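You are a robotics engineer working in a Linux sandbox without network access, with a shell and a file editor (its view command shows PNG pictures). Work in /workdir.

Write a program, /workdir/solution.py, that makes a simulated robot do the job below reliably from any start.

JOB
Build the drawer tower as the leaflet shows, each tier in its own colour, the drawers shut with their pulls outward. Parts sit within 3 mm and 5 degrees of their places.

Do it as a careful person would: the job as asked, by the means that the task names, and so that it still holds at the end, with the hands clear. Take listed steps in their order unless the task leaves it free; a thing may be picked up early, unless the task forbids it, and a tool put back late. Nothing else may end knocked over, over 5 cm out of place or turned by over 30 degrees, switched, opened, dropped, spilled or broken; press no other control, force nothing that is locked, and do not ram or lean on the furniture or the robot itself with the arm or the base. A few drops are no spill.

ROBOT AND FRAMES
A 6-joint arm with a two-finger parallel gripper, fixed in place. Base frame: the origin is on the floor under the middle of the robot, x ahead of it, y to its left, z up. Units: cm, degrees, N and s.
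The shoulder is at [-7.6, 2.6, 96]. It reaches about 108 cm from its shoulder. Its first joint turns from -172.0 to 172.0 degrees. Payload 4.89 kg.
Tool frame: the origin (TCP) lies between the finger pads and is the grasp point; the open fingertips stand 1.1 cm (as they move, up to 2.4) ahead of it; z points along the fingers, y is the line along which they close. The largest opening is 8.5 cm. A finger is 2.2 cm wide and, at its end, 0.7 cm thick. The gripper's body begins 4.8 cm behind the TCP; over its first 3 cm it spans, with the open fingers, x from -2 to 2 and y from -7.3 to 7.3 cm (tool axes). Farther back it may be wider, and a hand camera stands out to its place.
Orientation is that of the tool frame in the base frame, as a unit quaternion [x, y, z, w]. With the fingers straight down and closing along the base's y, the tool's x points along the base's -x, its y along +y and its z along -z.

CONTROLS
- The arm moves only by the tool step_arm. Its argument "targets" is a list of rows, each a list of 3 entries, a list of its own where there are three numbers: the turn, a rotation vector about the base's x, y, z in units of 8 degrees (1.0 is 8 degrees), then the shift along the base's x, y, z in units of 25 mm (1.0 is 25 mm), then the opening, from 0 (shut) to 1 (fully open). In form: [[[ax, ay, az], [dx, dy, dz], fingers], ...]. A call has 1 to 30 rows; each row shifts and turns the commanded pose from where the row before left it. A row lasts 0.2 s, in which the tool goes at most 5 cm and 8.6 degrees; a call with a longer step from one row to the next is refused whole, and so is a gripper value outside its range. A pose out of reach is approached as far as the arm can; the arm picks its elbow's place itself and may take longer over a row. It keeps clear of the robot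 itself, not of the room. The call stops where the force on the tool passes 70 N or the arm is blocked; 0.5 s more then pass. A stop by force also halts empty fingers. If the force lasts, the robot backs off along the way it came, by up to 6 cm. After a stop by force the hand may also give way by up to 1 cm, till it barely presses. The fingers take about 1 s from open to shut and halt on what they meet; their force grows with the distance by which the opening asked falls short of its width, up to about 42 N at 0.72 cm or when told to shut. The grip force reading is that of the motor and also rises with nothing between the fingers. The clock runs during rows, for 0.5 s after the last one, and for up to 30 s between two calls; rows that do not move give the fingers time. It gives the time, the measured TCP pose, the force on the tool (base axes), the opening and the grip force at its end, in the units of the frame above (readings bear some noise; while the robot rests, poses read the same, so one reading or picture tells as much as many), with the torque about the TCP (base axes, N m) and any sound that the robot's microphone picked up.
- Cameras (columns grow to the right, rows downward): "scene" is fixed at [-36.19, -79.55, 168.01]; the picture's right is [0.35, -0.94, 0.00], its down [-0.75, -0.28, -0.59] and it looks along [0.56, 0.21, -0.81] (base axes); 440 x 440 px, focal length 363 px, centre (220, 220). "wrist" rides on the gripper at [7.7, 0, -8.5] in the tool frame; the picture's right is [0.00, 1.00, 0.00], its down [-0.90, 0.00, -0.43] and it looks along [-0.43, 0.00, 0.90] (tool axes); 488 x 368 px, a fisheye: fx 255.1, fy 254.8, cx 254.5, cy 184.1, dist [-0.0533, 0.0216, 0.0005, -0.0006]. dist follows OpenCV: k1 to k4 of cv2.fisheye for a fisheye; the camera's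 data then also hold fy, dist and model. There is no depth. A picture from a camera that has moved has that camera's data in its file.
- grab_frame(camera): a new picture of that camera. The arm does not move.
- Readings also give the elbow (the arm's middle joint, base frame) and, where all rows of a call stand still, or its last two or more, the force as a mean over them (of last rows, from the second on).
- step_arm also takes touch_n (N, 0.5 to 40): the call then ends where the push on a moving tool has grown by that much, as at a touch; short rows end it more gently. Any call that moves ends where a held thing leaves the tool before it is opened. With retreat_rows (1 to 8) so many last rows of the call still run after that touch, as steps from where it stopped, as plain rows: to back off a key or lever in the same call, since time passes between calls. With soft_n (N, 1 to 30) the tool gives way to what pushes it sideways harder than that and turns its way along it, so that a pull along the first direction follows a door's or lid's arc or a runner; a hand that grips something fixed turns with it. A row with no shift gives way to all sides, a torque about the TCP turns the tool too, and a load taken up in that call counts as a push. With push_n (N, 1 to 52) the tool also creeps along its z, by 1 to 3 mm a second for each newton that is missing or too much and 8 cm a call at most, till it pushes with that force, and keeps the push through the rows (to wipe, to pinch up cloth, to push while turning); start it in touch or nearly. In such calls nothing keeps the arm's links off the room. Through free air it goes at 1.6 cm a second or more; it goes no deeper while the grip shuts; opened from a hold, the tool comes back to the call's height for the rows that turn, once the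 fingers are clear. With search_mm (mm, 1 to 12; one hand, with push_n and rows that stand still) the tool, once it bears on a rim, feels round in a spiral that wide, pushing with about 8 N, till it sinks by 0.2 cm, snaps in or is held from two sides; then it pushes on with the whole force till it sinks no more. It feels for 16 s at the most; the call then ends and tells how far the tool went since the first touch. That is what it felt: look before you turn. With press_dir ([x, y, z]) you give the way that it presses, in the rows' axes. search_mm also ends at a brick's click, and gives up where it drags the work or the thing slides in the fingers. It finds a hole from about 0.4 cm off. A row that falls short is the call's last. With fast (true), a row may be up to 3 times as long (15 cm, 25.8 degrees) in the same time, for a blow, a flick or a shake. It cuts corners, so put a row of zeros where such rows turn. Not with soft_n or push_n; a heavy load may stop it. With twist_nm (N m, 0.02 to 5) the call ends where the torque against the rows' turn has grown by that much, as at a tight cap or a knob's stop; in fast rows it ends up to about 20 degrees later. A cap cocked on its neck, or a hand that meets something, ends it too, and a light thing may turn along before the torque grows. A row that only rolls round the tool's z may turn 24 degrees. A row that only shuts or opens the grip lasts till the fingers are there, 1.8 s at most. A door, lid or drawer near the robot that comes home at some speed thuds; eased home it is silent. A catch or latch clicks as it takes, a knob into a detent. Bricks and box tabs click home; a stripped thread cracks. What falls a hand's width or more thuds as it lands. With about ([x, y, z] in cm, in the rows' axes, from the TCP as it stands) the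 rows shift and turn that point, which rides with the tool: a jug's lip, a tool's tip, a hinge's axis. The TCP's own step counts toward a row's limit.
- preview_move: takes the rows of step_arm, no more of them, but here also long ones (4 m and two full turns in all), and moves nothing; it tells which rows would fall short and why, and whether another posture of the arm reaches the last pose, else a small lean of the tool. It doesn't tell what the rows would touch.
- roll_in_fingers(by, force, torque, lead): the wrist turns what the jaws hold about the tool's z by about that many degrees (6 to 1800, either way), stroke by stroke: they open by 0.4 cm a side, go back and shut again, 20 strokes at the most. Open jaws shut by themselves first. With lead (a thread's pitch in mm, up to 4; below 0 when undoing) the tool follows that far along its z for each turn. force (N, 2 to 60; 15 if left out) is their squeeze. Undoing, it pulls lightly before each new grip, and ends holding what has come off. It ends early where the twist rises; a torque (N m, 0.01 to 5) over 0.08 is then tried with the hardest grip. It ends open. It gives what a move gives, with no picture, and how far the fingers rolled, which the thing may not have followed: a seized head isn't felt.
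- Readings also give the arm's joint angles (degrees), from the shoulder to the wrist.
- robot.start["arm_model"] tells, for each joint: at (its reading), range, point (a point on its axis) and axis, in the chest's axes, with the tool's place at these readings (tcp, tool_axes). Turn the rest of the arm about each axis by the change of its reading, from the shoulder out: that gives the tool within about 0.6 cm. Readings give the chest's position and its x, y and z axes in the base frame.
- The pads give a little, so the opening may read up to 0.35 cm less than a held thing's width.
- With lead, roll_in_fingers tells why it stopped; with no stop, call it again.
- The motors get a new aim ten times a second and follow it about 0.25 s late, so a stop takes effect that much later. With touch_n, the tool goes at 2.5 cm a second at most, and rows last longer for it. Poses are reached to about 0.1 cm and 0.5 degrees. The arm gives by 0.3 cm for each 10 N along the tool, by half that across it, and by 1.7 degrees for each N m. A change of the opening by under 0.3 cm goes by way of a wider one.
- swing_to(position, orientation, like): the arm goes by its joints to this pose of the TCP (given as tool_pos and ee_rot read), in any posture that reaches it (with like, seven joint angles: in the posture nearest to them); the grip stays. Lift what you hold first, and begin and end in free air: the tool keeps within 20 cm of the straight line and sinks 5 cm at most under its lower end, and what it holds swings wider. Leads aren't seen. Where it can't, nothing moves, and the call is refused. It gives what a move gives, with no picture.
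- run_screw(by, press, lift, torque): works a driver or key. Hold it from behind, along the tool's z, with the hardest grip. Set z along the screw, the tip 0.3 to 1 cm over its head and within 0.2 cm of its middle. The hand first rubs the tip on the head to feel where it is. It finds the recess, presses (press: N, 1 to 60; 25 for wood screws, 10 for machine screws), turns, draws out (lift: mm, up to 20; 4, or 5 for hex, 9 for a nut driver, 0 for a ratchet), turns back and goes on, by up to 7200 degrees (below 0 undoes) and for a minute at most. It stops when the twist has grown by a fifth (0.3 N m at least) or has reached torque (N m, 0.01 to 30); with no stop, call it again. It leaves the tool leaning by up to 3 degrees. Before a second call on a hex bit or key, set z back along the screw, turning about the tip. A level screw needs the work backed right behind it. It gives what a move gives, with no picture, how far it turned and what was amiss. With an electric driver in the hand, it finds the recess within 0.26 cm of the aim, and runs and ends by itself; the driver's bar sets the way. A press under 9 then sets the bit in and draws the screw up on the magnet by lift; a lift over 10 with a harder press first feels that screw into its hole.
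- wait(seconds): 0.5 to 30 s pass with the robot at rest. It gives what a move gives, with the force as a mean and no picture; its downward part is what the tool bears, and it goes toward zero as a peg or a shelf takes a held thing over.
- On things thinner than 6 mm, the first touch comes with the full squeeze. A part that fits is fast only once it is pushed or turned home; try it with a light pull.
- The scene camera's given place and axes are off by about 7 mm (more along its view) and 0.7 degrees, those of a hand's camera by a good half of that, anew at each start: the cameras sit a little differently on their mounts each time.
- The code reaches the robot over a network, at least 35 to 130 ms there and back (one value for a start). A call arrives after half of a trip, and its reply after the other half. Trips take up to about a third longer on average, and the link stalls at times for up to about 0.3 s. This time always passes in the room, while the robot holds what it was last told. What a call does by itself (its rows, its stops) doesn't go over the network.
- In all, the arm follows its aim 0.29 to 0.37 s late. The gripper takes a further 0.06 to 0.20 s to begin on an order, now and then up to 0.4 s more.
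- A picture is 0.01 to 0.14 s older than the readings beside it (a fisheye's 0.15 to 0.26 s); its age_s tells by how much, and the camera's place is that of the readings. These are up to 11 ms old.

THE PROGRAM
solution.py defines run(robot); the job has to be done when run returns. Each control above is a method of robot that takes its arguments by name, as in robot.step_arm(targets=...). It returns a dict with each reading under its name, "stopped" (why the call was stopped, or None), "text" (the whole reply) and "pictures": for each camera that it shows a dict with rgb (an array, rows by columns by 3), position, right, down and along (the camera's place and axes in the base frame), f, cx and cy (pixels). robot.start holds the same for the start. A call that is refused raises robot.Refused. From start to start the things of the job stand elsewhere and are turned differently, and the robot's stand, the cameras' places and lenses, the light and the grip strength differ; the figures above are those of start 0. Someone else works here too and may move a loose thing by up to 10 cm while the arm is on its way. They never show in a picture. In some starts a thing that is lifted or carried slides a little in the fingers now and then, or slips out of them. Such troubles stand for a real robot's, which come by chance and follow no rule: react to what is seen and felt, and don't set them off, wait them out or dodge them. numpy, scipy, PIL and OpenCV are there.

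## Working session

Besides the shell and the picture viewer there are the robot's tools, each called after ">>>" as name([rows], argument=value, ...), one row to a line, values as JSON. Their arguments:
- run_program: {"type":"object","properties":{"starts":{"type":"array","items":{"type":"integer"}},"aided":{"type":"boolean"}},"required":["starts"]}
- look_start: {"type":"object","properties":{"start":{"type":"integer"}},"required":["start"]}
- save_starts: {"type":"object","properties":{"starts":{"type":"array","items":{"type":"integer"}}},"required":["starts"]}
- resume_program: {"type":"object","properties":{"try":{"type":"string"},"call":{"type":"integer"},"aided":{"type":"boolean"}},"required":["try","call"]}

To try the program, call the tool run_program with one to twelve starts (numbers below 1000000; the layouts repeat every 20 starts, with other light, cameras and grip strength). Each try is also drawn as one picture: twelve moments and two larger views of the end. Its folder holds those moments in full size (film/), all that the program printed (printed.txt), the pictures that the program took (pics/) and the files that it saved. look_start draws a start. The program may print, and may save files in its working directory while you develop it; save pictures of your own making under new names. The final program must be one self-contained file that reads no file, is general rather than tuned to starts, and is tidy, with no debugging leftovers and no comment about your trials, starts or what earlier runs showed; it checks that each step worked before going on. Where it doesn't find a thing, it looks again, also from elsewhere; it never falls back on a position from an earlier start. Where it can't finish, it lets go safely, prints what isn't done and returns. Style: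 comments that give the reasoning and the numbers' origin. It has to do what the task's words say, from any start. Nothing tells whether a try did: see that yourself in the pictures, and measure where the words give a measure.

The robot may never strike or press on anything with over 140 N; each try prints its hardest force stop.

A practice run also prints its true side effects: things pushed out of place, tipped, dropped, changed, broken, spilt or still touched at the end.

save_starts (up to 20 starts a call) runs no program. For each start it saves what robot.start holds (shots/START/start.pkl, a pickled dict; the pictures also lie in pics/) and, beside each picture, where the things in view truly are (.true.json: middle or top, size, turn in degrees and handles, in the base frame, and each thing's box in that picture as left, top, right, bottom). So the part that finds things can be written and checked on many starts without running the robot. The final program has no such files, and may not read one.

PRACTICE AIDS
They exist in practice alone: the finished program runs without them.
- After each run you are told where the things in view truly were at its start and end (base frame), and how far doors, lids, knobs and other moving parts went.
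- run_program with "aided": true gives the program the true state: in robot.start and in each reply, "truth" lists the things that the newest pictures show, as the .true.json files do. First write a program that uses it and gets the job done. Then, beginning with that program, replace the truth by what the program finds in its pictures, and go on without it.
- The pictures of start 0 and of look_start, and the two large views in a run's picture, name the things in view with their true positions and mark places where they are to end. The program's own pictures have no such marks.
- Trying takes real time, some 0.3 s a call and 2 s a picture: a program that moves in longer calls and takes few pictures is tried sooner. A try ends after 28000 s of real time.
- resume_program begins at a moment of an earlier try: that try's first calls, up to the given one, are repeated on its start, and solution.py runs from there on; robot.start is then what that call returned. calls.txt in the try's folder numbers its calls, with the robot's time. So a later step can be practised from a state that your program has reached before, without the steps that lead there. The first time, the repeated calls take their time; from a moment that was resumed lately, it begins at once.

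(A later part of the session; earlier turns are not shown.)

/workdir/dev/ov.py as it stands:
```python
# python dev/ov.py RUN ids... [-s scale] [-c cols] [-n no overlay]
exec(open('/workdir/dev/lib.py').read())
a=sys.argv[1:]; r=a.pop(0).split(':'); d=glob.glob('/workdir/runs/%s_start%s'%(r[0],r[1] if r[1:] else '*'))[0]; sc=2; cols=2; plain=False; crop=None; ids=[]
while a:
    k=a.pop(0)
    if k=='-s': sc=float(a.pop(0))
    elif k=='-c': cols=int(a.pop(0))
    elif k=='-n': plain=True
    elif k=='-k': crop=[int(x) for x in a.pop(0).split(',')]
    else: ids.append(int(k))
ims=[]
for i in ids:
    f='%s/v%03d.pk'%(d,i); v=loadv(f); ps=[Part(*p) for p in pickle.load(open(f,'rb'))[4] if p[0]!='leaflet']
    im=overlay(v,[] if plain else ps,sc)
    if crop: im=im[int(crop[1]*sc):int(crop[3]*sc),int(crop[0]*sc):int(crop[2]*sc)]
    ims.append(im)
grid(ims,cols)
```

>>> run_program(starts=[1140,1141,1142,1145,1146,1147,1148,1149,1150,1151,1152,1153])

```text
start 1140: the program ran to its end; ended at 1503 s after 856 calls; force stops 0; side effects: blue drawer on the floor; picture: runs/060_start1140/film.png
truly, at the start (base frame, cm): tower base middle [34.6, -65.7, 77.8], turned -137.0 degrees; side panel middle [18.9, -98.1, 78.6], turned 135.0 degrees; side panel middle [16.3, -95.5, 78.6], turned 135.0 degrees; wide drawer middle [51.7, -53.7, 77.6], turned -50.0 degrees; divider middle [3.7, -82.9, 77.3], turned 135.0 degrees; divider middle [1.6, -80.8, 77.3], turned 135.0 degrees; deck middle [50.6, -32.1, 78.2], turned -50.0 degrees; side panel middle [13.8, -93.0, 78.6], turned 135.0 degrees; side panel middle [11.2, -90.4, 78.6], turned 135.0 degrees; small drawer middle [31.0, -100.3, 77.1], turned -110.0 degrees; small drawer middle [25.8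, -86.0, 77.6], turned 142.0 degrees; deck middle [61.8, -45.2, 78.2], turned -50.0 degrees; side panel middle [8.7, -87.9, 78.6], turned 135.0 degrees; side panel middle [6.2, -85.3, 78.6], turned 135.0 degrees; small drawer middle [25.3, -54.0, 77.1], turned -97.0 degrees; small drawer middle [10.7, -70.1, 77.6], turned 162.0 degrees
truly, at the end (base frame, cm): tower base middle [37.5, -64.8, 77.8], turned -154.0 degrees; side panel middle [31.6, -67.7, 78.3], turned -154.0 degrees; side panel middle [43.4, -61.9, 78.3], turned -154.0 degrees; wide drawer middle [37.1, -63.8, 78.1], turned -154.0 degrees; deck middle [37.5, -64.9, 83.3], turned -154.0 degrees; side panel middle [31.6, -67.8, 83.7], turned -154.0 degrees; side panel middle [43.4, -62.0, 83.7], turned -154.0 degrees; small drawer middle [34.3, -65.6, 83.5], turned -154.0 degrees; small drawer middle [40.0, -62.8, 83.5], turned -154.0 degrees; deck middle [37.5, -65.0, 88.7], turned -154.0 degrees; side panel middle [31.7, -67.9, 89.1], turned -154.0 degrees; side panel middle [43.4, -62.1, 89.1], turned -154.0 degrees; small drawer middle [-35.4, -30.0, 2.1], turned -54.0 degrees; small drawer middle [39.9, -62.9, 88.9], turned -154.0 degrees; tower lid middle [37.5, -65.0, 92.6], turned -154.0 degrees; pen cup middle [21.6, -77.6, 78.6], turned 161.0 degrees
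Trouble: a part slipped out of the fingers.
Trouble: no blue small drawer was found.
Trouble: no blue small drawer was found.
Trouble: no blue small drawer was found.
Trouble: no blue small drawer was found.
Trouble: no blue small drawer was found.
Trouble: no blue small drawer was found.
Trouble: no blue small drawer was found.
Stopped: 7 tries in a row failed. Not done: blue small drawer, pink cup.

start 1141: the program ran to its end; ended at 1081 s after 635 calls; force stops 0; side effects: none; picture: runs/060_start1141/film.png
truly, at the start (base frame, cm): tower base middle [40.0, -70.0, 77.8], turned -88.0 degrees; side panel middle [20.0, -96.5, 78.6], turned 138.0 degrees; side panel middle [17.3, -94.1, 78.6], turned 138.0 degrees; wide drawer middle [55.2, -49.5, 77.6], turned 37.0 degrees; divider middle [4.1, -82.1, 77.3], turned 138.0 degrees; divider middle [1.9, -80.1, 77.3], turned 138.0 degrees; deck middle [54.9, -29.6, 78.2], turned -48.0 degrees; side panel middle [14.7, -91.6, 78.6], turned 138.0 degrees; side panel middle [12.0, -89.2, 78.6], turned 138.0 degrees; small drawer middle [22.4, -81.6, 77.6], turned -149.0 degrees; small drawer middle [23.6, -58.8, 77.1], turned 51.0 degrees; deck middle [66.3, -42.5, 78.2], turned -48.0 degrees; side panel middle [9.3, -86.8, 78.6], turned 138.0 degrees; side panel middle [6.7, -84.4, 78.6], turned 138.0 degrees; small drawer middle [32.3, -49.9, 77.1], turned 119.0 degrees; small drawer middle [8.0, -68.5, 77.6], turned 138.0 degrees
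truly, at the end (base frame, cm): tower base middle [40.5, -66.6, 77.8], turned -152.0 degrees; side panel middle [34.7, -69.7, 78.3], turned -152.0 degrees; side panel middle [46.3, -63.6, 78.3], turned -152.0 degrees; wide drawer middle [40.1, -65.9, 78.1], turned -152.0 degrees; deck middle [40.6, -66.7, 83.3], turned -152.0 degrees; side panel middle [34.7, -69.8, 83.7], turned -152.0 degrees; side panel middle [46.4, -63.6, 83.7], turned -152.0 degrees; small drawer middle [43.0, -64.5, 83.5], turned -152.0 degrees; small drawer middle [37.3, -67.4, 83.5], turned -152.0 degrees; deck middle [40.6, -66.7, 88.7], turned -152.0 degrees; side panel middle [34.7, -69.8, 89.1], turned -152.0 degrees; side panel middle [46.4, -63.6, 89.1], turned -152.0 degrees; small drawer middle [43.0, -64.5, 88.9], turned -152.0 degrees; small drawer middle [37.4, -67.4, 88.9], turned -152.0 degrees; tower lid middle [40.6, -66.7, 92.6], turned -152.0 degrees; pen cup middle [38.6, -70.1, 95.3], turned -63.0 degrees
The tower is built and its drawers are shut.

start 1142: the program ran to its end; ended at 1100 s after 653 calls; force stops 0; side effects: none; picture: runs/060_start1142/film.png
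truly, at the start (base frame, cm): tower base middle [56.4, -68.7, 77.8], turned 1.0 degrees; side panel middle [36.6, -94.5, 78.6], turned 135.0 degrees; side panel middle [34.0, -92.0, 78.6], turned 135.0 degrees; wide drawer middle [67.7, -53.0, 77.6], turned -47.0 degrees; divider middle [21.4, -79.4, 77.3], turned 135.0 degrees; divider middle [19.3, -77.3, 77.3], turned 135.0 degrees; deck middle [65.7, -31.4, 78.2], turned -47.0 degrees; side panel middle [31.5, -89.4, 78.6], turned 135.0 degrees; side panel middle [28.9, -86.9, 78.6], turned 135.0 degrees; small drawer middle [44.2, -84.3, 77.6], turned 135.0 degrees; small drawer middle [38.1, -78.2, 77.6], turned 135.0 degrees; deck middle [77.4, -44.1, 78.2], turned -47.0 degrees; side panel middle [26.4, -84.4, 78.6], turned 135.0 degrees; side panel middle [23.8, -81.8, 78.6], turned 135.0 degrees; small drawer middle [27.4, -68.4, 77.6], turned -67.0 degrees; small drawer middle [42.5, -55.3, 77.1], turned -7.0 degrees
truly, at the end (base frame, cm): tower base middle [53.7, -63.5, 77.8], turned -143.0 degrees; side panel middle [48.5, -67.6, 78.3], turned -143.0 degrees; side panel middle [58.9, -59.6, 78.3], turned -143.0 degrees; wide drawer middle [53.1, -63.0, 78.1], turned -142.0 degrees; deck middle [53.7, -63.7, 83.3], turned -143.0 degrees; side panel middle [48.5, -67.7, 83.7], turned -143.0 degrees; side panel middle [58.8, -59.7, 83.7], turned -143.0 degrees; small drawer middle [55.7, -61.2, 83.5], turned -142.0 degrees; small drawer middle [50.6, -65.0, 83.5], turned -143.0 degrees; deck middle [53.6, -63.7, 88.7], turned -142.0 degrees; side panel middle [48.4, -67.7, 89.1], turned -143.0 degrees; side panel middle [58.8, -59.7, 89.1], turned -142.0 degrees; small drawer middle [55.4,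 -61.0, 88.9], turned -142.0 degrees; small drawer middle [50.6, -64.9, 88.9], turned -142.0 degrees; tower lid middle [53.5, -63.7, 92.6], turned -142.0 degrees; pen cup middle [52.3, -67.3, 95.3], turned -53.0 degrees
The tower is built and its drawers are shut.

start 1145: the program ran to its end; ended at 590 s after 216 calls; force stops 0; side effects: none; picture: runs/060_start1145/film.png
truly, at the start (base frame, cm): tower base middle [35.3, -54.1, 77.8], turned -31.0 degrees; side panel middle [22.7, -91.8, 78.6], turned 128.0 degrees; side panel middle [20.4, -89.0, 78.6], turned 128.0 degrees; wide drawer middle [61.2, -47.2, 77.6], turned -45.0 degrees; divider middle [9.4, -75.0, 77.3], turned 128.0 degrees; divider middle [7.5, -72.7, 77.3], turned 128.0 degrees; deck middle [58.4, -25.8, 78.2], turned -45.0 degrees; side panel middle [18.2, -86.1, 78.6], turned 128.0 degrees; side panel middle [16.0, -83.3, 78.6], turned 128.0 degrees; small drawer middle [33.6, -80.4, 77.6], turned 41.0 degrees; small drawer middle [53.6, -63.5, 77.1], turned 43.0 degrees; deck middle [70.5, -38.0, 78.2], turned -45.0 degrees; side panel middle [13.7, -80.5, 78.6], turned 128.0 degrees; side panel middle [11.5, -77.7, 78.6], turned 128.0 degrees; small drawer middle [20.7, -69.0, 77.6], turned 128.0 degrees; small drawer middle [15.4, -62.2, 77.6], turned 128.0 degrees
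truly, at the end (base frame, cm): tower base middle [35.7, -53.8, 77.8], turned -152.0 degrees; side panel middle [41.4, -50.7, 78.3], turned -152.0 degrees; side panel middle [45.1, -48.6, 75.4], turned 76.0 degrees; wide drawer middle [61.2, -47.2, 77.6], turned -45.0 degrees; divider middle [9.4, -75.0, 77.3], turned 128.0 degrees; divider middle [7.5, -72.7, 77.3], turned 128.0 degrees; deck middle [58.4, -25.8, 78.2], turned -45.0 degrees; side panel middle [18.2, -86.1, 78.6], turned 128.0 degrees; side panel middle [16.0, -83.3, 78.6], turned 128.0 degrees; small drawer middle [33.6, -80.4, 77.6], turned 41.0 degrees; small drawer middle [53.6, -63.5, 77.1], turned 43.0 degrees; deck middle [70.5, -38.0, 78.2], turned -45.0 degrees; side panel middle [13.7, -80.5, 78.6], turned 128.0 degrees; side panel middle [11.5, -77.7, 78.6], turned 128.0 degrees; small drawer middle [20.7, -69.0, 77.6], turned 128.0 degrees; small drawer middle [15.4, -62.2, 77.6], turned 128.0 degrees
Trouble: a part slipped out of the fingers.
Trouble: the pink side cannot be reached.
Trouble: the pink side cannot be reached.
Trouble: the pink side cannot be reached.
Trouble: the pink side cannot be reached.
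Trouble: the pink side cannot be reached.
Trouble: the pink side cannot be reached.
Trouble: the pink side cannot be reached.
Stopped: 7 tries in a row failed. Not done: pink side, pink wide drawer, yellow divider, yellow divider, white deck, white side, white side, blue deck, blue side, blue side, blue top, white small drawer, white small drawer, blue small drawer, blue small drawer, pink cup.

start 1146: the program ran to its end; ended at 1102 s after 654 calls; force stops 0; side effects: none; picture: runs/060_start1146/film.png
truly, at the start (base frame, cm): tower base middle [36.5, -56.7, 77.8], turned -63.0 degrees; side panel middle [22.4, -87.5, 78.6], turned 135.0 degrees; side panel middle [19.9, -84.9, 78.6], turned 135.0 degrees; wide drawer middle [52.8, -45.7, 77.6], turned -47.0 degrees; divider middle [7.3, -72.3, 77.3], turned 135.0 degrees; divider middle [5.2, -70.2, 77.3], turned 135.0 degrees; deck middle [50.7, -24.2, 78.2], turned -47.0 degrees; side panel middle [17.3, -82.4, 78.6], turned 135.0 degrees; side panel middle [14.8, -79.8, 78.6], turned 135.0 degrees; small drawer middle [30.0, -77.2, 77.6], turned 135.0 degrees; small drawer middle [23.9, -71.1, 77.6], turned 135.0 degrees; deck middle [62.4, -36.8, 78.2], turned -47.0 degrees; side panel middle [12.2, -77.3, 78.6], turned 135.0 degrees; side panel middle [9.7, -74.7, 78.6], turned 135.0 degrees; small drawer middle [12.2, -61.5, 77.6], turned -111.0 degrees; small drawer middle [24.1, -46.1, 77.1], turned -158.0 degrees
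truly, at the end (base frame, cm): tower base middle [39.4, -57.0, 77.8], turned -149.0 degrees; side panel middle [33.8, -60.4, 78.3], turned -149.0 degrees; side panel middle [45.1, -53.7, 78.3], turned -150.0 degrees; wide drawer middle [39.0, -56.3, 78.1], turned -149.0 degrees; deck middle [39.5, -57.1, 83.3], turned -149.0 degrees; side panel middle [33.9, -60.5, 83.7], turned -149.0 degrees; side panel middle [45.1, -53.8, 83.7], turned -149.0 degrees; small drawer middle [41.8, -54.7, 83.5], turned -149.0 degrees; small drawer middle [36.5, -58.0, 83.5], turned -149.0 degrees; deck middle [39.5, -57.1, 88.7], turned -149.0 degrees; side panel middle [33.8, -60.4, 89.1], turned -149.0 degrees; side panel middle [45.2, -53.7, 89.1], turned -149.0 degrees; small drawer middle [36.4, -58.1, 88.9], turned -149.0 degrees; small drawer middle [41.8, -54.9, 88.9], turned -149.0 degrees; tower lid middle [39.5, -57.0, 92.6], turned -149.0 degrees; pen cup middle [37.8, -60.5, 95.3], turned -150.0 degrees
The tower is built and its drawers are shut.

start 1147: the program ran to its end; ended at 1100 s after 635 calls; force stops 0; side effects: none; picture: runs/060_start1147/film.png
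truly, at the start (base frame, cm): tower base middle [43.3, -51.1, 77.8], turned 132.0 degrees; side panel middle [26.0, -89.2, 78.6], turned 136.0 degrees; side panel middle [23.4, -86.7, 78.6], turned 136.0 degrees; wide drawer middle [64.1, -43.8, 77.6], turned -37.0 degrees; divider middle [10.5, -74.4, 77.3], turned 136.0 degrees; divider middle [8.3, -72.3, 77.3], turned 136.0 degrees; deck middle [58.2, -23.0, 78.2], turned -37.0 degrees; side panel middle [20.8, -84.2, 78.6], turned 136.0 degrees; side panel middle [18.2, -81.7, 78.6], turned 136.0 degrees; small drawer middle [50.4, -67.6, 77.1], turned 91.0 degrees; small drawer middle [31.7, -77.1, 77.6], turned 131.0 degrees; deck middle [72.0, -33.2, 78.2], turned -37.0 degrees; side panel middle [15.6, -79.3, 78.6], turned 136.0 degrees; side panel middle [12.9, -76.8, 78.6], turned 136.0 degrees; small drawer middle [20.9, -66.9, 77.6], turned 136.0 degrees; small drawer middle [14.7, -60.9, 77.6], turned 136.0 degrees
truly, at the end (base frame, cm): tower base middle [45.6, -51.1, 77.8], turned -142.0 degrees; side panel middle [40.4, -55.1, 78.3], turned -142.0 degrees; side panel middle [50.8, -47.1, 78.3], turned -142.0 degrees; wide drawer middle [45.1, -50.5, 78.1], turned -142.0 degrees; deck middle [45.6, -51.2, 83.3], turned -142.0 degrees; side panel middle [40.4, -55.2, 83.7], turned -142.0 degrees; side panel middle [50.8, -47.2, 83.7], turned -142.0 degrees; small drawer middle [47.5, -48.6, 83.5], turned -142.0 degrees; small drawer middle [42.6, -52.5, 83.5], turned -142.0 degrees; deck middle [45.6, -51.2, 88.7], turned -142.0 degrees; side panel middle [40.4, -55.3, 89.1], turned -142.0 degrees; side panel middle [50.7, -47.2, 89.1], turned -142.0 degrees; small drawer middle [42.6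, -52.6, 88.9], turned -142.0 degrees; small drawer middle [47.5, -48.6, 88.9], turned -142.0 degrees; tower lid middle [45.5, -51.2, 92.6], turned -142.0 degrees; pen cup middle [44.1, -54.8, 95.3], turned -142.0 degrees
The tower is built and its drawers are shut.

start 1148: the program ran to its end; ended at 1172 s after 733 calls; force stops 0; side effects: none; picture: runs/060_start1148/film.png
truly, at the start (base frame, cm): tower base middle [35.8, -55.9, 77.8], turned 152.0 degrees; side panel middle [20.6, -86.6, 78.6], turned 135.0 degrees; side panel middle [18.1, -84.1, 78.6], turned 135.0 degrees; wide drawer middle [54.6, -45.0, 77.6], turned -51.0 degrees; divider middle [5.4, -71.6, 77.3], turned 135.0 degrees; divider middle [3.3, -69.4, 77.3], turned 135.0 degrees; deck middle [54.1, -23.3, 78.2], turned -51.0 degrees; side panel middle [15.5, -81.5, 78.6], turned 135.0 degrees; side panel middle [13.0, -79.0, 78.6], turned 135.0 degrees; small drawer middle [23.3, -68.5, 77.6], turned 140.0 degrees; small drawer middle [36.6, -87.0, 77.1], turned 134.0 degrees; deck middle [64.9, -36.7, 78.2], turned -51.0 degrees; side panel middle [10.4, -76.5, 78.6], turned 135.0 degrees; side panel middle [7.8, -73.9, 78.6], turned 135.0 degrees; small drawer middle [16.0, -64.2, 77.6], turned 135.0 degrees; small drawer middle [9.8, -58.1, 77.6], turned 135.0 degrees
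truly, at the end (base frame, cm): tower base middle [39.1, -53.8, 77.8], turned -148.0 degrees; side panel middle [33.6, -57.4, 78.3], turned -147.0 degrees; side panel middle [44.7, -50.4, 78.3], turned -148.0 degrees; wide drawer middle [38.6, -53.2, 78.1], turned -147.0 degrees; deck middle [39.2, -53.9, 83.3], turned -148.0 degrees; side panel middle [33.6, -57.5, 83.7], turned -148.0 degrees; side panel middle [44.7, -50.5, 83.7], turned -148.0 degrees; small drawer middle [36.1, -55.0, 83.5], turned -148.0 degrees; small drawer middle [41.4, -51.6, 83.5], turned -148.0 degrees; deck middle [39.2, -54.0, 88.7], turned -148.0 degrees; side panel middle [33.6, -57.5, 89.1], turned -148.0 degrees; side panel middle [44.7, -50.5, 89.1], turned -148.0 degrees; small drawer middle [36.0, -55.0, 88.9], turned -148.0 degrees; small drawer middle [41.4, -51.7, 88.9], turned -148.0 degrees; tower lid middle [39.1, -54.0, 92.6], turned -148.0 degrees; pen cup middle [37.5, -57.4, 95.3], turned 122.0 degrees
Trouble: a part slipped out of the fingers.
The tower is built and its drawers are shut.

start 1149: the program ran to its end; ended at 1133 s after 680 calls; force stops 0; side effects: none; picture: runs/060_start1149/film.png
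truly, at the start (base frame, cm): tower base middle [42.5, -61.9, 77.8], turned -90.0 degrees; side panel middle [25.9, -91.0, 78.6], turned 135.0 degrees; side panel middle [23.4, -88.5, 78.6], turned 135.0 degrees; wide drawer middle [30.4, -50.3, 77.1], turned -134.0 degrees; divider middle [10.8, -75.9, 77.3], turned 135.0 degrees; divider middle [8.7, -73.8, 77.3], turned 135.0 degrees; deck middle [53.9, -27.1, 78.2], turned -48.0 degrees; side panel middle [20.8, -85.9, 78.6], turned 135.0 degrees; side panel middle [18.3, -83.4, 78.6], turned 135.0 degrees; small drawer middle [44.4, -95.7, 77.1], turned 27.0 degrees; small drawer middle [27.5, -74.6, 77.6], turned 135.0 degrees; deck middle [57.0, -45.9, 78.2], turned -132.0 degrees; side panel middle [15.8, -80.8, 78.6], turned 135.0 degrees; side panel middle [13.2, -78.3, 78.6], turned 135.0 degrees; small drawer middle [21.4, -68.6, 77.6], turned 135.0 degrees; small drawer middle [15.3, -62.5, 77.6], turned 135.0 degrees
truly, at the end (base frame, cm): tower base middle [42.4, -58.8, 77.8], turned -148.0 degrees; side panel middle [36.9, -62.3, 78.3], turned -148.0 degrees; side panel middle [48.0, -55.3, 78.3], turned -148.0 degrees; wide drawer middle [42.0, -58.0, 78.1], turned -148.0 degrees; deck middle [42.5, -58.8, 83.3], turned -148.0 degrees; side panel middle [36.9, -62.3, 83.7], turned -148.0 degrees; side panel middle [48.1, -55.4, 83.7], turned -148.0 degrees; small drawer middle [39.4, -59.9, 83.5], turned -148.0 degrees; small drawer middle [44.8, -56.5, 83.5], turned -148.0 degrees; deck middle [42.5, -58.9, 88.7], turned -148.0 degrees; side panel middle [36.9, -62.3, 89.1], turned -148.0 degrees; side panel middle [48.1, -55.4, 89.1], turned -148.0 degrees; small drawer middle [39.4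, -59.9, 88.9], turned -148.0 degrees; small drawer middle [44.8, -56.6, 88.9], turned -148.0 degrees; tower lid middle [42.4, -58.8, 92.6], turned -148.0 degrees; pen cup middle [40.8, -62.3, 95.3], turned 121.0 degrees
Trouble: the white small drawer does not stand as it was last seen.
The tower is built and its drawers are shut.

start 1150: the program ran to its end; ended at 805 s after 324 calls; force stops 0; side effects: none; picture: runs/060_start1150/film.png
truly, at the start (base frame, cm): tower base middle [64.8, -13.8, 77.8], turned 135.0 degrees; side panel middle [71.2, -51.0, 78.6], turned 173.0 degrees; side panel middle [67.6, -50.5, 78.6], turned 173.0 degrees; wide drawer middle [66.4, 9.6, 77.6], turned 3.0 degrees; divider middle [49.9, -48.4, 77.3], turned 173.0 degrees; divider middle [47.0, -48.0, 77.3], turned 173.0 degrees; deck middle [48.5, 21.7, 78.2], turned 3.0 degrees; side panel middle [64.0, -50.1, 78.6], turned 173.0 degrees; side panel middle [60.5, -49.7, 78.6], turned 173.0 degrees; small drawer middle [70.8, -38.2, 77.6], turned 173.0 degrees; small drawer middle [62.3, -37.1, 77.6], turned 173.0 degrees; deck middle [65.7, 22.7, 78.2], turned 3.0 degrees; side panel middle [56.9, -49.2, 78.6], turned 173.0 degrees; side panel middle [53.3, -48.8, 78.6], turned 173.0 degrees; small drawer middle [46.4, -16.6, 77.1], turned -41.0 degrees; small drawer middle [45.2, -35.1, 77.6], turned 173.0 degrees
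truly, at the end (base frame, cm): tower base middle [66.3, -12.4, 77.8], turned -101.0 degrees; side panel middle [67.5, -6.0, 78.3], turned -101.0 degrees; side panel middle [65.7, -1.8, 75.9], turned 69.0 degrees; wide drawer middle [66.4, 9.6, 77.6], turned 3.0 degrees; divider middle [49.9, -48.4, 77.3], turned 173.0 degrees; divider middle [47.0, -48.0, 77.3], turned 173.0 degrees; deck middle [48.5, 21.7, 78.2], turned 3.0 degrees; side panel middle [64.0, -50.1, 78.6], turned 173.0 degrees; side panel middle [60.5, -49.7, 78.6], turned 173.0 degrees; small drawer middle [70.8, -38.2, 77.6], turned 173.0 degrees; small drawer middle [62.3, -37.1, 77.6], turned 173.0 degrees; deck middle [65.7, 22.7, 78.2], turned 3.0 degrees; side panel middle [56.9, -49.2, 78.6], turned 173.0 degrees; side panel middle [53.3, -48.8, 78.6], turned 173.0 degrees; small drawer middle [46.4, -16.6, 77.1], turned -41.0 degrees; small drawer middle [45.2, -35.1, 77.6], turned 173.0 degrees
Trouble: a part slipped out of the fingers.
Trouble: no pink side was found.
Trouble: no pink side was found.
Trouble: no pink side was found.
Trouble: no pink side was found.
Trouble: no pink side was found.
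Trouble: the pink side cannot be reached.
Trouble: no pink side was found.
Stopped: 7 tries in a row failed. Not done: pink side, pink wide drawer, yellow divider, yellow divider, white deck, white side, white side, blue deck, blue side, blue side, blue top, white small drawer, white small drawer, blue small drawer, blue small drawer, pink cup.

start 1151: the program ran to its end; ended at 1110 s after 649 calls; force stops 0; side effects: none; picture: runs/060_start1151/film.png
truly, at the start (base frame, cm): tower base middle [39.5, -54.1, 77.8], turned -118.0 degrees; side panel middle [21.6, -87.7, 78.6], turned 136.0 degrees; side panel middle [18.9, -85.2, 78.6], turned 136.0 degrees; wide drawer middle [29.8, -37.9, 77.1], turned -141.0 degrees; divider middle [6.0, -73.0, 77.3], turned 136.0 degrees; divider middle [3.9, -70.9, 77.3], turned 136.0 degrees; deck middle [54.9, -21.5, 78.2], turned -44.0 degrees; side panel middle [16.3, -82.8, 78.6], turned 136.0 degrees; side panel middle [13.7, -80.3, 78.6], turned 136.0 degrees; small drawer middle [28.9, -77.3, 77.6], turned 136.0 degrees; small drawer middle [22.7, -71.3, 77.6], turned 136.0 degrees; deck middle [67.4, -33.4, 78.2], turned -44.0 degrees; side panel middle [11.1, -77.8, 78.6], turned 136.0 degrees; side panel middle [8.5, -75.3, 78.6], turned 136.0 degrees; small drawer middle [21.7, -49.6, 77.1], turned 55.0 degrees; small drawer middle [10.2, -59.5, 77.6], turned 136.0 degrees
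truly, at the end (base frame, cm): tower base middle [41.2, -52.5, 77.8], turned -146.0 degrees; side panel middle [35.8, -56.2, 78.3], turned -146.0 degrees; side panel middle [46.6, -48.9, 78.3], turned -146.0 degrees; wide drawer middle [40.7, -51.8, 78.1], turned -146.0 degrees; deck middle [41.2, -52.6, 83.3], turned -146.0 degrees; side panel middle [35.8, -56.3, 83.7], turned -146.0 degrees; side panel middle [46.7, -49.0, 83.7], turned -146.0 degrees; small drawer middle [38.2, -53.8, 83.5], turned -146.0 degrees; small drawer middle [43.4, -50.2, 83.5], turned -146.0 degrees; deck middle [41.2, -52.6, 88.7], turned -146.0 degrees; side panel middle [35.8, -56.2, 89.1], turned -146.0 degrees; side panel middle [46.6, -48.9, 89.1], turned -146.0 degrees; small drawer middle [38.2, -53.7, 88.9], turned -146.0 degrees; small drawer middle [43.4, -50.2, 88.9], turned -146.0 degrees; tower lid middle [41.2, -52.5, 92.6], turned -146.0 degrees; pen cup middle [39.6, -56.0, 95.3], turned -56.0 degrees
The tower is built and its drawers are shut.

start 1152: the program ran to its end; ended at 785 s after 443 calls; force stops 0; side effects: blue side on the floor; tower lid on the floor; picture: runs/060_start1152/film.png
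truly, at the start (base frame, cm): tower base middle [46.6, -62.6, 77.8], turned -132.0 degrees; side panel middle [29.5, -87.5, 78.6], turned 135.0 degrees; side panel middle [26.9, -84.9, 78.6], turned 135.0 degrees; wide drawer middle [63.2, -43.6, 77.6], turned -50.0 degrees; divider middle [14.4, -72.3, 77.3], turned 135.0 degrees; divider middle [12.2, -70.2, 77.3], turned 135.0 degrees; deck middle [62.1, -22.0, 78.2], turned -50.0 degrees; side panel middle [24.4, -82.4, 78.6], turned 135.0 degrees; side panel middle [21.8, -79.8, 78.6], turned 135.0 degrees; small drawer middle [37.1, -77.2, 77.6], turned 135.0 degrees; small drawer middle [29.2, -70.1, 77.6], turned -125.0 degrees; deck middle [73.3, -35.1, 78.2], turned -50.0 degrees; side panel middle [19.3, -77.3, 78.6], turned 135.0 degrees; side panel middle [16.8, -74.7, 78.6], turned 135.0 degrees; small drawer middle [18.7, -62.4, 77.6], turned -126.0 degrees; small drawer middle [29.8, -46.3, 77.1], turned 178.0 degrees
truly, at the end (base frame, cm): tower base middle [47.8, -46.9, 77.8], turned -142.0 degrees; side panel middle [42.1, -51.3, 78.3], turned -142.0 degrees; side panel middle [55.7, -41.3, 76.3], turned 40.0 degrees; wide drawer middle [47.1, -46.3, 78.1], turned -142.0 degrees; divider middle [45.9, -48.0, 78.2], turned -142.0 degrees; divider middle [49.1, -45.5, 78.2], turned -142.0 degrees; deck middle [54.6, -41.5, 81.7], turned -163.0 degrees; side panel middle [60.2, -38.7, 77.0], turned -142.0 degrees; side panel middle [64.3, -34.8, 75.9], turned 11.0 degrees; small drawer middle [37.1, -77.2, 77.6], turned 135.0 degrees; small drawer middle [29.7, -70.5, 77.6], turned -140.0 degrees; deck middle [76.1, -35.2, 79.0], turned -143.0 degrees; side panel middle [84.9, 14.9, 0.4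], turned -139.0 degrees; side panel middle [70.7, -31.1, 75.9], turned -10.0 degrees; small drawer middle [18.7, -62.4, 77.6], turned -126.0 degrees; small drawer middle [29.8, -46.3, 77.1], turned 178.0 degrees
Trouble: the white deck is not seen where it was built.
Trouble: the hand met something on its way.
Trouble: the hand met something on its way.
Trouble: the hand met something on its way.
Trouble: the hand met something on its way.
Trouble: the hand met something on its way.
Trouble: the hand met something on its way.
Stopped: 7 tries in a row failed. Not done: white small drawer, white small drawer, blue small drawer, blue small drawer, pink cup.

start 1153: the program ran to its end; ended at 1131 s after 638 calls; force stops 0; side effects: none; picture: runs/060_start1153/film.png
truly, at the start (base frame, cm): tower base middle [42.5, -61.3, 77.8], turned 92.0 degrees; side panel middle [25.9, -89.4, 78.6], turned 135.0 degrees; side panel middle [23.3, -86.9, 78.6], turned 135.0 degrees; wide drawer middle [59.3, -48.3, 77.6], turned -45.0 degrees; divider middle [10.6, -74.4, 77.3], turned 135.0 degrees; divider middle [8.5, -72.3, 77.3], turned 135.0 degrees; deck middle [56.3, -26.9, 78.2], turned -45.0 degrees; side panel middle [20.7, -84.3, 78.6], turned 135.0 degrees; side panel middle [18.2, -81.8, 78.6], turned 135.0 degrees; small drawer middle [33.4, -79.0, 77.6], turned 135.0 degrees; small drawer middle [26.5, -48.7, 77.1], turned -72.0 degrees; deck middle [68.5, -38.9, 78.2], turned -45.0 degrees; side panel middle [15.6, -79.3, 78.6], turned 135.0 degrees; side panel middle [13.0, -76.8, 78.6], turned 135.0 degrees; small drawer middle [21.1, -67.0, 77.6], turned 135.0 degrees; small drawer middle [15.0, -60.9, 77.6], turned 135.0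 degrees
truly, at the end (base frame, cm): tower base middle [45.3, -58.7, 77.8], turned -146.0 degrees; side panel middle [39.9, -62.4, 78.3], turned -146.0 degrees; side panel middle [50.7, -55.1, 78.3], turned -146.0 degrees; wide drawer middle [44.8, -58.0, 78.1], turned -146.0 degrees; deck middle [45.3, -58.8, 83.3], turned -146.0 degrees; side panel middle [39.9, -62.5, 83.7], turned -146.0 degrees; side panel middle [50.7, -55.2, 83.7], turned -146.0 degrees; small drawer middle [42.3, -59.9, 83.5], turned -146.0 degrees; small drawer middle [47.5, -56.4, 83.5], turned -146.0 degrees; deck middle [45.3, -58.9, 88.7], turned -146.0 degrees; side panel middle [39.9, -62.5, 89.1], turned -146.0 degrees; side panel middle [50.7, -55.2, 89.1], turned -146.0 degrees; small drawer middle [42.3, -60.0, 88.9], turned -146.0 degrees; small drawer middle [47.5, -56.5, 88.9], turned -146.0 degrees; tower lid middle [45.3, -58.8, 92.6], turned -146.0 degrees; pen cup middle [43.8, -62.4, 95.3], turned 34.0 degrees
The tower is built and its drawers are shut.
```

```bash
cd /workdir; for s in 1145 1150; do echo == $s; grep -n -B22 -m1 TROUBLE runs/060_start$s/log.txt | cut -c1-170; done
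```

```text
== 1145
51-place 128 1.7 63.0 -64 30 1.8
52-place 124 1.8 66.0 -55 0 0.7
53-place 118 1.9 54.0 -59 -15 1.1
54-place 113 1.9 64.5 -59 -30 1.6
55-place 109 2.0 58.5 -66 15 1.8
56-place 101 2.1 55.5 -56 30 1.5
57-place 97 2.3 61.5 -66 0 0.5
58-place 94 2.4 57.0 -59 30 1.1
59-  refit 17 pink base 0.95 22.4 [ 0.09  0.02  0.   -0.    0.    0.05]
60-  gripped 0.38 20.1 [-0.4   0.51  0.67] [-0.03 -0.   -0.07  0.06  0.22  0.19]
61-  taken 18 pink base 0.91 [ 0.01  0.01 -0.02 -0.07 -0.03  0.13]
62-  lifted 0.38 [-0.16  0.14 -3.68] 128.7
63-  held 19 pink base 0.91 0.94 0.99  [ 0.   -0.01 -0.02  0.73 -0.02 -0.19]
64-  held 20 pink base 0.91 0.91 0.96  [-0.    0.02  0.01  0.01  0.01  0.09]
65-  refit 21 pink base 0.95 32.9 [-0.02  0.01 -0.03 -0.   -0.    0.06]
66-STEP 1 ('side', 'pink') 148.9 call 61
67-plan pink side 0.0 [-89.34  71.11  26.2   97.31  90.    52.37] [-67.54  31.94 102.85 134.8   90.    -6.23]
68-  refit 22 pink side 0.73 0.0 [ 0.04  0.01  0.   -0.    0.    0.12]
69-  gripped 0.87 22.6 [-0.04 -0.04  0.39] [ 0.07 -0.04 -0.07 -0.11 -0.04  0.12]
70-  lifted 0.87 [-0.06  0.25  0.05] 168.3
71-  edgewise 23 pink side 8 4.2 [0.03 0.05 0.44]  [-0.04 -0.09  0.02]
72-  LOST [ 41.89 -50.41  85.86] 0.0 stopped in row 9: the held thing left the tool; the commanded pose is now the measured one
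73:TROUBLE a part slipped out of the fingers call 76 176.0
== 1150
40-place 86 2.9 55.5 -8 -30 1.8
41-place 73 3.2 58.5 -6 -30 0.5
42-place 72 3.2 58.5 -6 30 0.5
43-place 67 3.3 57.0 -16 30 2.2
44-place 58 3.5 52.5 -7 0 0.5
45-place 54 3.6 55.5 -19 0 1.6
46-place 41 3.9 57.0 -12 -30 1.0
47-place 39 4.0 54.0 -8 30 1.5
48-  refit 14 pink base 0.99 55.4 [-0.03 -0.02  0.01  0.   -0.   -0.01]
49-  gripped 0.41 36.9 [-1.49  0.57  1.1 ] [-0.1   0.03 -0.05 -0.    0.    0.03]
50-  taken 15 pink base 0.92 [-0.01  0.02 -0.   -0.   -0.01 -0.16]
51-  lifted 0.41 [-0.07  0.03 -3.62] 110.0
52-  held 16 pink base 0.92 0.89 0.94  [ 0.02  0.01  0.    0.27 -0.   -0.01]
53-  held 17 pink base 0.92 0.94 0.99  [-0.02 -0.03 -0.01  0.31 -0.07  0.1 ]
54-  refit 18 pink base 0.98 65.7 [ 0.01 -0.   -0.01 -0.   -0.    0.02]
55-STEP 1 ('side', 'pink') 135.1 call 52
56-plan pink side 0.0 [-49.01  51.93  64.49 116.42  90.    48.04] [-18.08  32.06 102.61 134.67  90.    -6.75]
57-  refit 19 pink side 0.82 0.0 [ 0.02  0.01  0.01 -0.    0.    0.21]
58-  gripped 0.87 40.0 [-0.05 -0.1   0.09] [ 0.15 -0.01 -0.04 -0.09 -0.08  0.19]
59-  lifted 0.87 [-0.17  0.14 -0.06] 152.6
60-  edgewise 20 pink side 8 3.6 [ 0.03 -0.15  0.16]  [-0.03  0.13 -0.08]
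61-  LOST [67.79 -5.35 89.37] 0.0 None
62:TROUBLE a part slipped out of the fingers call 64 158.6
```

```bash
cd /workdir; for s in 1140 1152 1148; do echo == $s; grep -n -B22 -m1 TROUBLE runs/060_start$s/log.txt | cut -c1-170; done
```

```text
== 1140
235-plan white small drawer 1.5 [-65.05  21.74 129.54 160.89  87.23 -15.92] [-78.82  32.51  96.82 138.99  87.41 -14.87]
236-  refit 97 white small drawer 0.92 15.5 [-0.    0.07  0.03 -0.   -0.    0.15]
237-  gripped 5.79 25.5 [-0.02  0.47 -0.06] [ 0.02 -0.01  0.28  0.11  0.02 -0.27]
238-  taken 98 white small drawer 0.82 [-0.07  0.07  0.02 -0.07 -0.05  0.04]
239-  lifted 5.79 [ 0.08  0.33 -0.74] 936.6
240-  held 99 white small drawer 0.82 0.79 0.84  [-0.    0.    0.   -0.11  0.09 -0.03]
241-  track 100 white deck 0.72 [ 0.02 -0.04 -0.11]
242-  held 101 white small drawer 0.82 0.83 0.88  [-0.05 -0.01 -0.    0.21 -0.17 -0.06]
243-  slid [-0.11 -9.28  0.27  0.14  0.04 -0.2 ] [ 0.2  0.1 -0.4] False
244-  slid [ 0.02 -8.33  0.24  0.14  0.04 -0.2 ] [0.3 0.  0.3] False
245-  slid [ 0.05 -3.21  0.21  0.14  0.04 -0.2 ] [ 0.3 -0.4 -0.6] False
246-  pushed  -0.03 [-0.5 -0.1 -0.5]
247-  track 102 white deck 0.73 [-0.02 -0.02 -0.03]
248-  check 102 white small drawer 0.88 [ 0.02  0.03  0.   -0.   -0.01 -0.  ] 
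249-STEP 15 ('small drawer', 'blue') 984.0 call 622
250-plan blue small drawer 0.5 [-86.42  28.68 113.14 141.82  90.   -78.55] [-72.67  32.13  84.73 116.86  90.    -8.79]
251-  refit 103 blue small drawer 0.86 11.7 [0.02 0.06 0.   0.   0.   0.47]
252-  gripped 5.8 25.8 [-0.06  0.06  0.21] [-0.13  0.09  0.1  -0.13 -0.22  0.06]
253-  taken 104 blue small drawer 0.75 [-0.08  0.07  0.06 -0.03  0.01  0.15]
254-  lifted 5.8 [ 0.1   0.19 -0.69] 1001.1
255-  held 105 blue small drawer 0.75 0.75 0.8  [-0.03 -0.02  0.02 -0.04  0.   -0.02]
256-  LOST [ 24.07 -54.07  93.7 ] 0.0 stopped in row 9: the held thing left the tool; the commanded pose is now the measured one
257:TROUBLE a part slipped out of the fingers call 636 1004.2
== 1152
202-  side 72 blue side [0.88 0.21 0.11] 
203-plan blue top 0.0 [-46.02  28.24 112.54 140.78  90.   -86.29] [-63.39  24.11  89.71 113.82  90.   -13.04]
204-  refit 73 blue top 0.91 32.5 [-0.03  0.01  0.04  0.    0.    0.01]
205-  gripped 0.33 37.1 [-0.3  -0.52  0.67] [-0.13  0.02  0.01 -0.04  0.11 -0.05]
206-  taken 74 blue top 0.88 [-0.05  0.04  0.02 -0.    0.2   0.03]
207-  lifted 0.33 [-0.34  0.02 -1.48] 664.6
208-  held 75 blue top 0.88 0.92 0.97  [-0.03  0.04 -0.01 -0.14  0.04 -0.09]
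209-  held 76 blue top 0.88 0.86 0.91  [ 0.01 -0.04 -0.04 -0.11 -0.02  0.13]
210-  track 76 blue deck 0.84 [0.01 0.05 0.03]
211-  held 77 blue top 0.88 0.88 0.93  [-0.02 -0.01  0.01  0.06  0.08 -0.03]
212-  seat [-0.05  0.05  0.05 -0.21  0.01  0.24] 0.33
213-  track 78 blue deck 0.92 [-0.04  0.08  0.19]
214-  check 78 blue top 0.92 [-0.   -0.05  0.01 -0.05  0.13  0.03] 
215-STEP 13 ('small drawer', 'white') 690.9 call 410
216-plan white small drawer 1.5 [-86.59  41.22  90.86 138.28  82.14 -51.51] [-61.51  23.23 112.56 145.6   88.03 -11.28]
217-  refit 79 white small drawer 0.82 18.4 [ 0.08  0.1   0.01  0.   -0.   -0.01]
218-  gripped 5.79 40.4 [ 0.17 -0.36 -0.08] [-0.2  -0.09 -0.21  0.31 -0.12 -0.06]
219-  taken 80 white small drawer 0.7 [-0.01  0.07  0.02  0.09 -0.1  -0.42]
220-  lifted 5.79 [ 0.23  0.34 -0.38] 708.3
221-  held 81 white small drawer 0.7 0.65 0.7  [-0.02  0.02 -0.01 -0.   -0.26 -0.02]
222-  nudge 82 [0.2  0.28] MOVED [ 0.17 -0.85  1.94]
223-  track 82 white deck 0.36 [-0.01 -0.08 -0.06]
224:TROUBLE the white deck is not seen where it was built call 424 713.5
== 1148
77-  seat [ 0.06 -0.05 -0.02 -0.   -0.22 -0.13] 0.87
78-  track 26 pink base 0.83 [-0.01 -0.01  0.06]
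79-  check 26 pink side 0.61 [-0.02 -0.07  0.03  0.05 -0.02 -0.61] 
80-STEP 2 ('side', 'pink') 194.4 call 88
81-plan pink side 0.0 [-89.16  65.24  38.11 103.35  90.    45.52] [-76.54  33.54 100.02 133.56  90.   -18.21]
82-  refit 27 pink side 0.82 0.0 [ 0.02 -0.01  0.01 -0.    0.    0.08]
83-  gripped 0.89 27.0 [ 0.13 -0.14  0.18] [-0.    0.04 -0.1   0.15 -0.06 -0.  ]
84-  lifted 0.89 [-0.38  0.01 -0.38] 210.4
85-  edgewise 28 pink side 8 3.8 [ 0.07 -0.05 -0.27]  [-0.03  0.01  0.02]
86-  edgewise 29 pink side 8 4.1 [ 0.   -0.05 -0.4 ]  [-0.09  0.23 -0.1 ]
87-  track 29 pink base 0.73 [-0.07  0.02 -0.02]
88-  seat [-0.02 -0.03  0.06 -0.23 -0.2   0.1 ] 0.89
89-  track 30 pink base 0.68 [0.   0.01 0.1 ]
90-  check 30 pink side 0.64 [-0.01 -0.02  0.01  0.03 -0.01 -0.04] 
91-STEP 3 ('wide drawer', 'pink') 237.4 call 115
92-plan pink wide drawer 0.0 [-57.85  35.45  95.34 130.79  90.    -6.7 ] [-71.62  27.44 108.68 136.11  90.    76.64]
93-  refit 31 pink wide drawer 0.79 13.7 [-0.04 -0.01  0.04 -0.   -0.   -0.31]
94-  gripped 0.26 22.6 [-0.53 -0.14 -0.13] [0.03 0.01 0.03 0.26 0.   0.03]
95-  taken 32 pink wide drawer 0.69 [ 0.03  0.08 -0.01 -0.07 -0.16 -0.03]
96-  lifted 0.26 [-0.05 -0.13 -0.86] 256.8
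97-  held 33 pink wide drawer 0.69 0.67 0.72  [ 0.02 -0.01 -0.01 -0.25  0.09 -0.06]
98-  LOST [ 48.48 -48.15  88.72] 0.01 stopped in row 10: the held thing left the tool; the commanded pose is now the measured one
99:TROUBLE a part slipped out of the fingers call 132 260.1
```

```bash
cd /workdir; sed -n 222,260p runs/060_start1152/log.txt | cut -c1-170; sed -n 418,443p runs/060_start1152/calls.txt | cut -c1-200; python dev/ov.py 060:1152 78 81 82 83 84 85 -s 0.8
```

```text
  nudge 82 [0.2  0.28] MOVED [ 0.17 -0.85  1.94]
  track 82 white deck 0.36 [-0.01 -0.08 -0.06]
TROUBLE the white deck is not seen where it was built call 424 713.5
TROUBLE the hand met something on its way call 426 718.6
place 5476 -10.4 61.5 -21 -15 1.4
TROUBLE the hand met something on its way call 428 733.1
place 5476 -10.4 61.5 -21 -15 1.4
place 5460 -8.4 57.0 -33 0 1.1
TROUBLE the hand met something on its way call 430 739.1
place 5476 -10.4 61.5 -21 -15 1.4
place 5460 -8.4 57.0 -33 0 1.1
place 5446 -8.0 61.5 -23 -30 0.5
place 5444 -7.9 76.5 -27 0 1.1
TROUBLE the hand met something on its way call 432 746.6
place 5476 -10.4 61.5 -21 -15 1.4
place 5460 -8.4 57.0 -33 0 1.1
place 5446 -8.0 61.5 -23 -30 0.5
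place 5444 -7.9 76.5 -27 0 1.1
place 5435 -7.6 61.5 -18 -30 0.5
place 5428 -7.3 55.5 -30 -15 0.7
place 5424 -7.3 61.5 -21 -45 1.0
place 5420 -7.3 58.5 -22 -30 0.5
place 5402 -6.6 52.5 -30 -15 0.5
place 5399 -6.6 76.5 -47 0 3.5
place 5374 -6.5 76.5 -59 0 2.2
place 5350 -6.5 57.0 -16 -30 0.5
TROUBLE the hand met something on its way call 434 755.2
place 5476 -10.4 61.5 -21 -15 1.4
place 5460 -8.4 57.0 -33 0 1.1
place 5446 -8.0 61.5 -23 -30 0.5
place 5444 -7.9 76.5 -27 0 1.1
place 5435 -7.6 61.5 -18 -30 0.5
place 5428 -7.3 55.5 -30 -15 0.7
place 5424 -7.3 61.5 -21 -45 1.0
place 5420 -7.3 58.5 -22 -30 0.5
place 5402 -6.6 52.5 -30 -15 0.5
place 5399 -6.6 76.5 -47 0 3.5
place 5374 -6.5 76.5 -59 0 2.2
place 5350 -6.5 57.0 -16 -30 0.5
418 705.3 s step_arm
419 706.5 s step_arm
420 706.5 s grab_frame
421 708.3 s step_arm
422 708.4 s grab_frame
423 713.5 s step_arm
424 713.5 s grab_frame
425 717.5 s step_arm
426 718.6 s step_arm
427 726.2 s step_arm
428 733.1 s step_arm
429 737.3 s step_arm
430 739.1 s step_arm
431 743.5 s step_arm
432 746.6 s step_arm
433 751.5 s step_arm
434 755.2 s step_arm
435 760.7 s step_arm
436 763.8 s step_arm
437 772.0 s step_arm
438 772.9 s step_arm
439 776.9 s step_arm
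440 778.2 s step_arm
441 779.1 s step_arm
442 781.5 s step_arm
443 785.5 s step_armTraceback (most recent call last):
  File "/workdir/dev/ov.py", line 13, in <module>
    f='%s/v%03d.pk'%(d,i); v=loadv(f); ps=[Part(*p) for p in pickle.load(open(f,'rb'))[4] if p[0]!='leaflet']
                             ~~~~~^^^
  File "<string>", line 8, in loadv
FileNotFoundError: [Errno 2] No such file or directory: '/workdir/runs/060_start1152/v083.pk'
```

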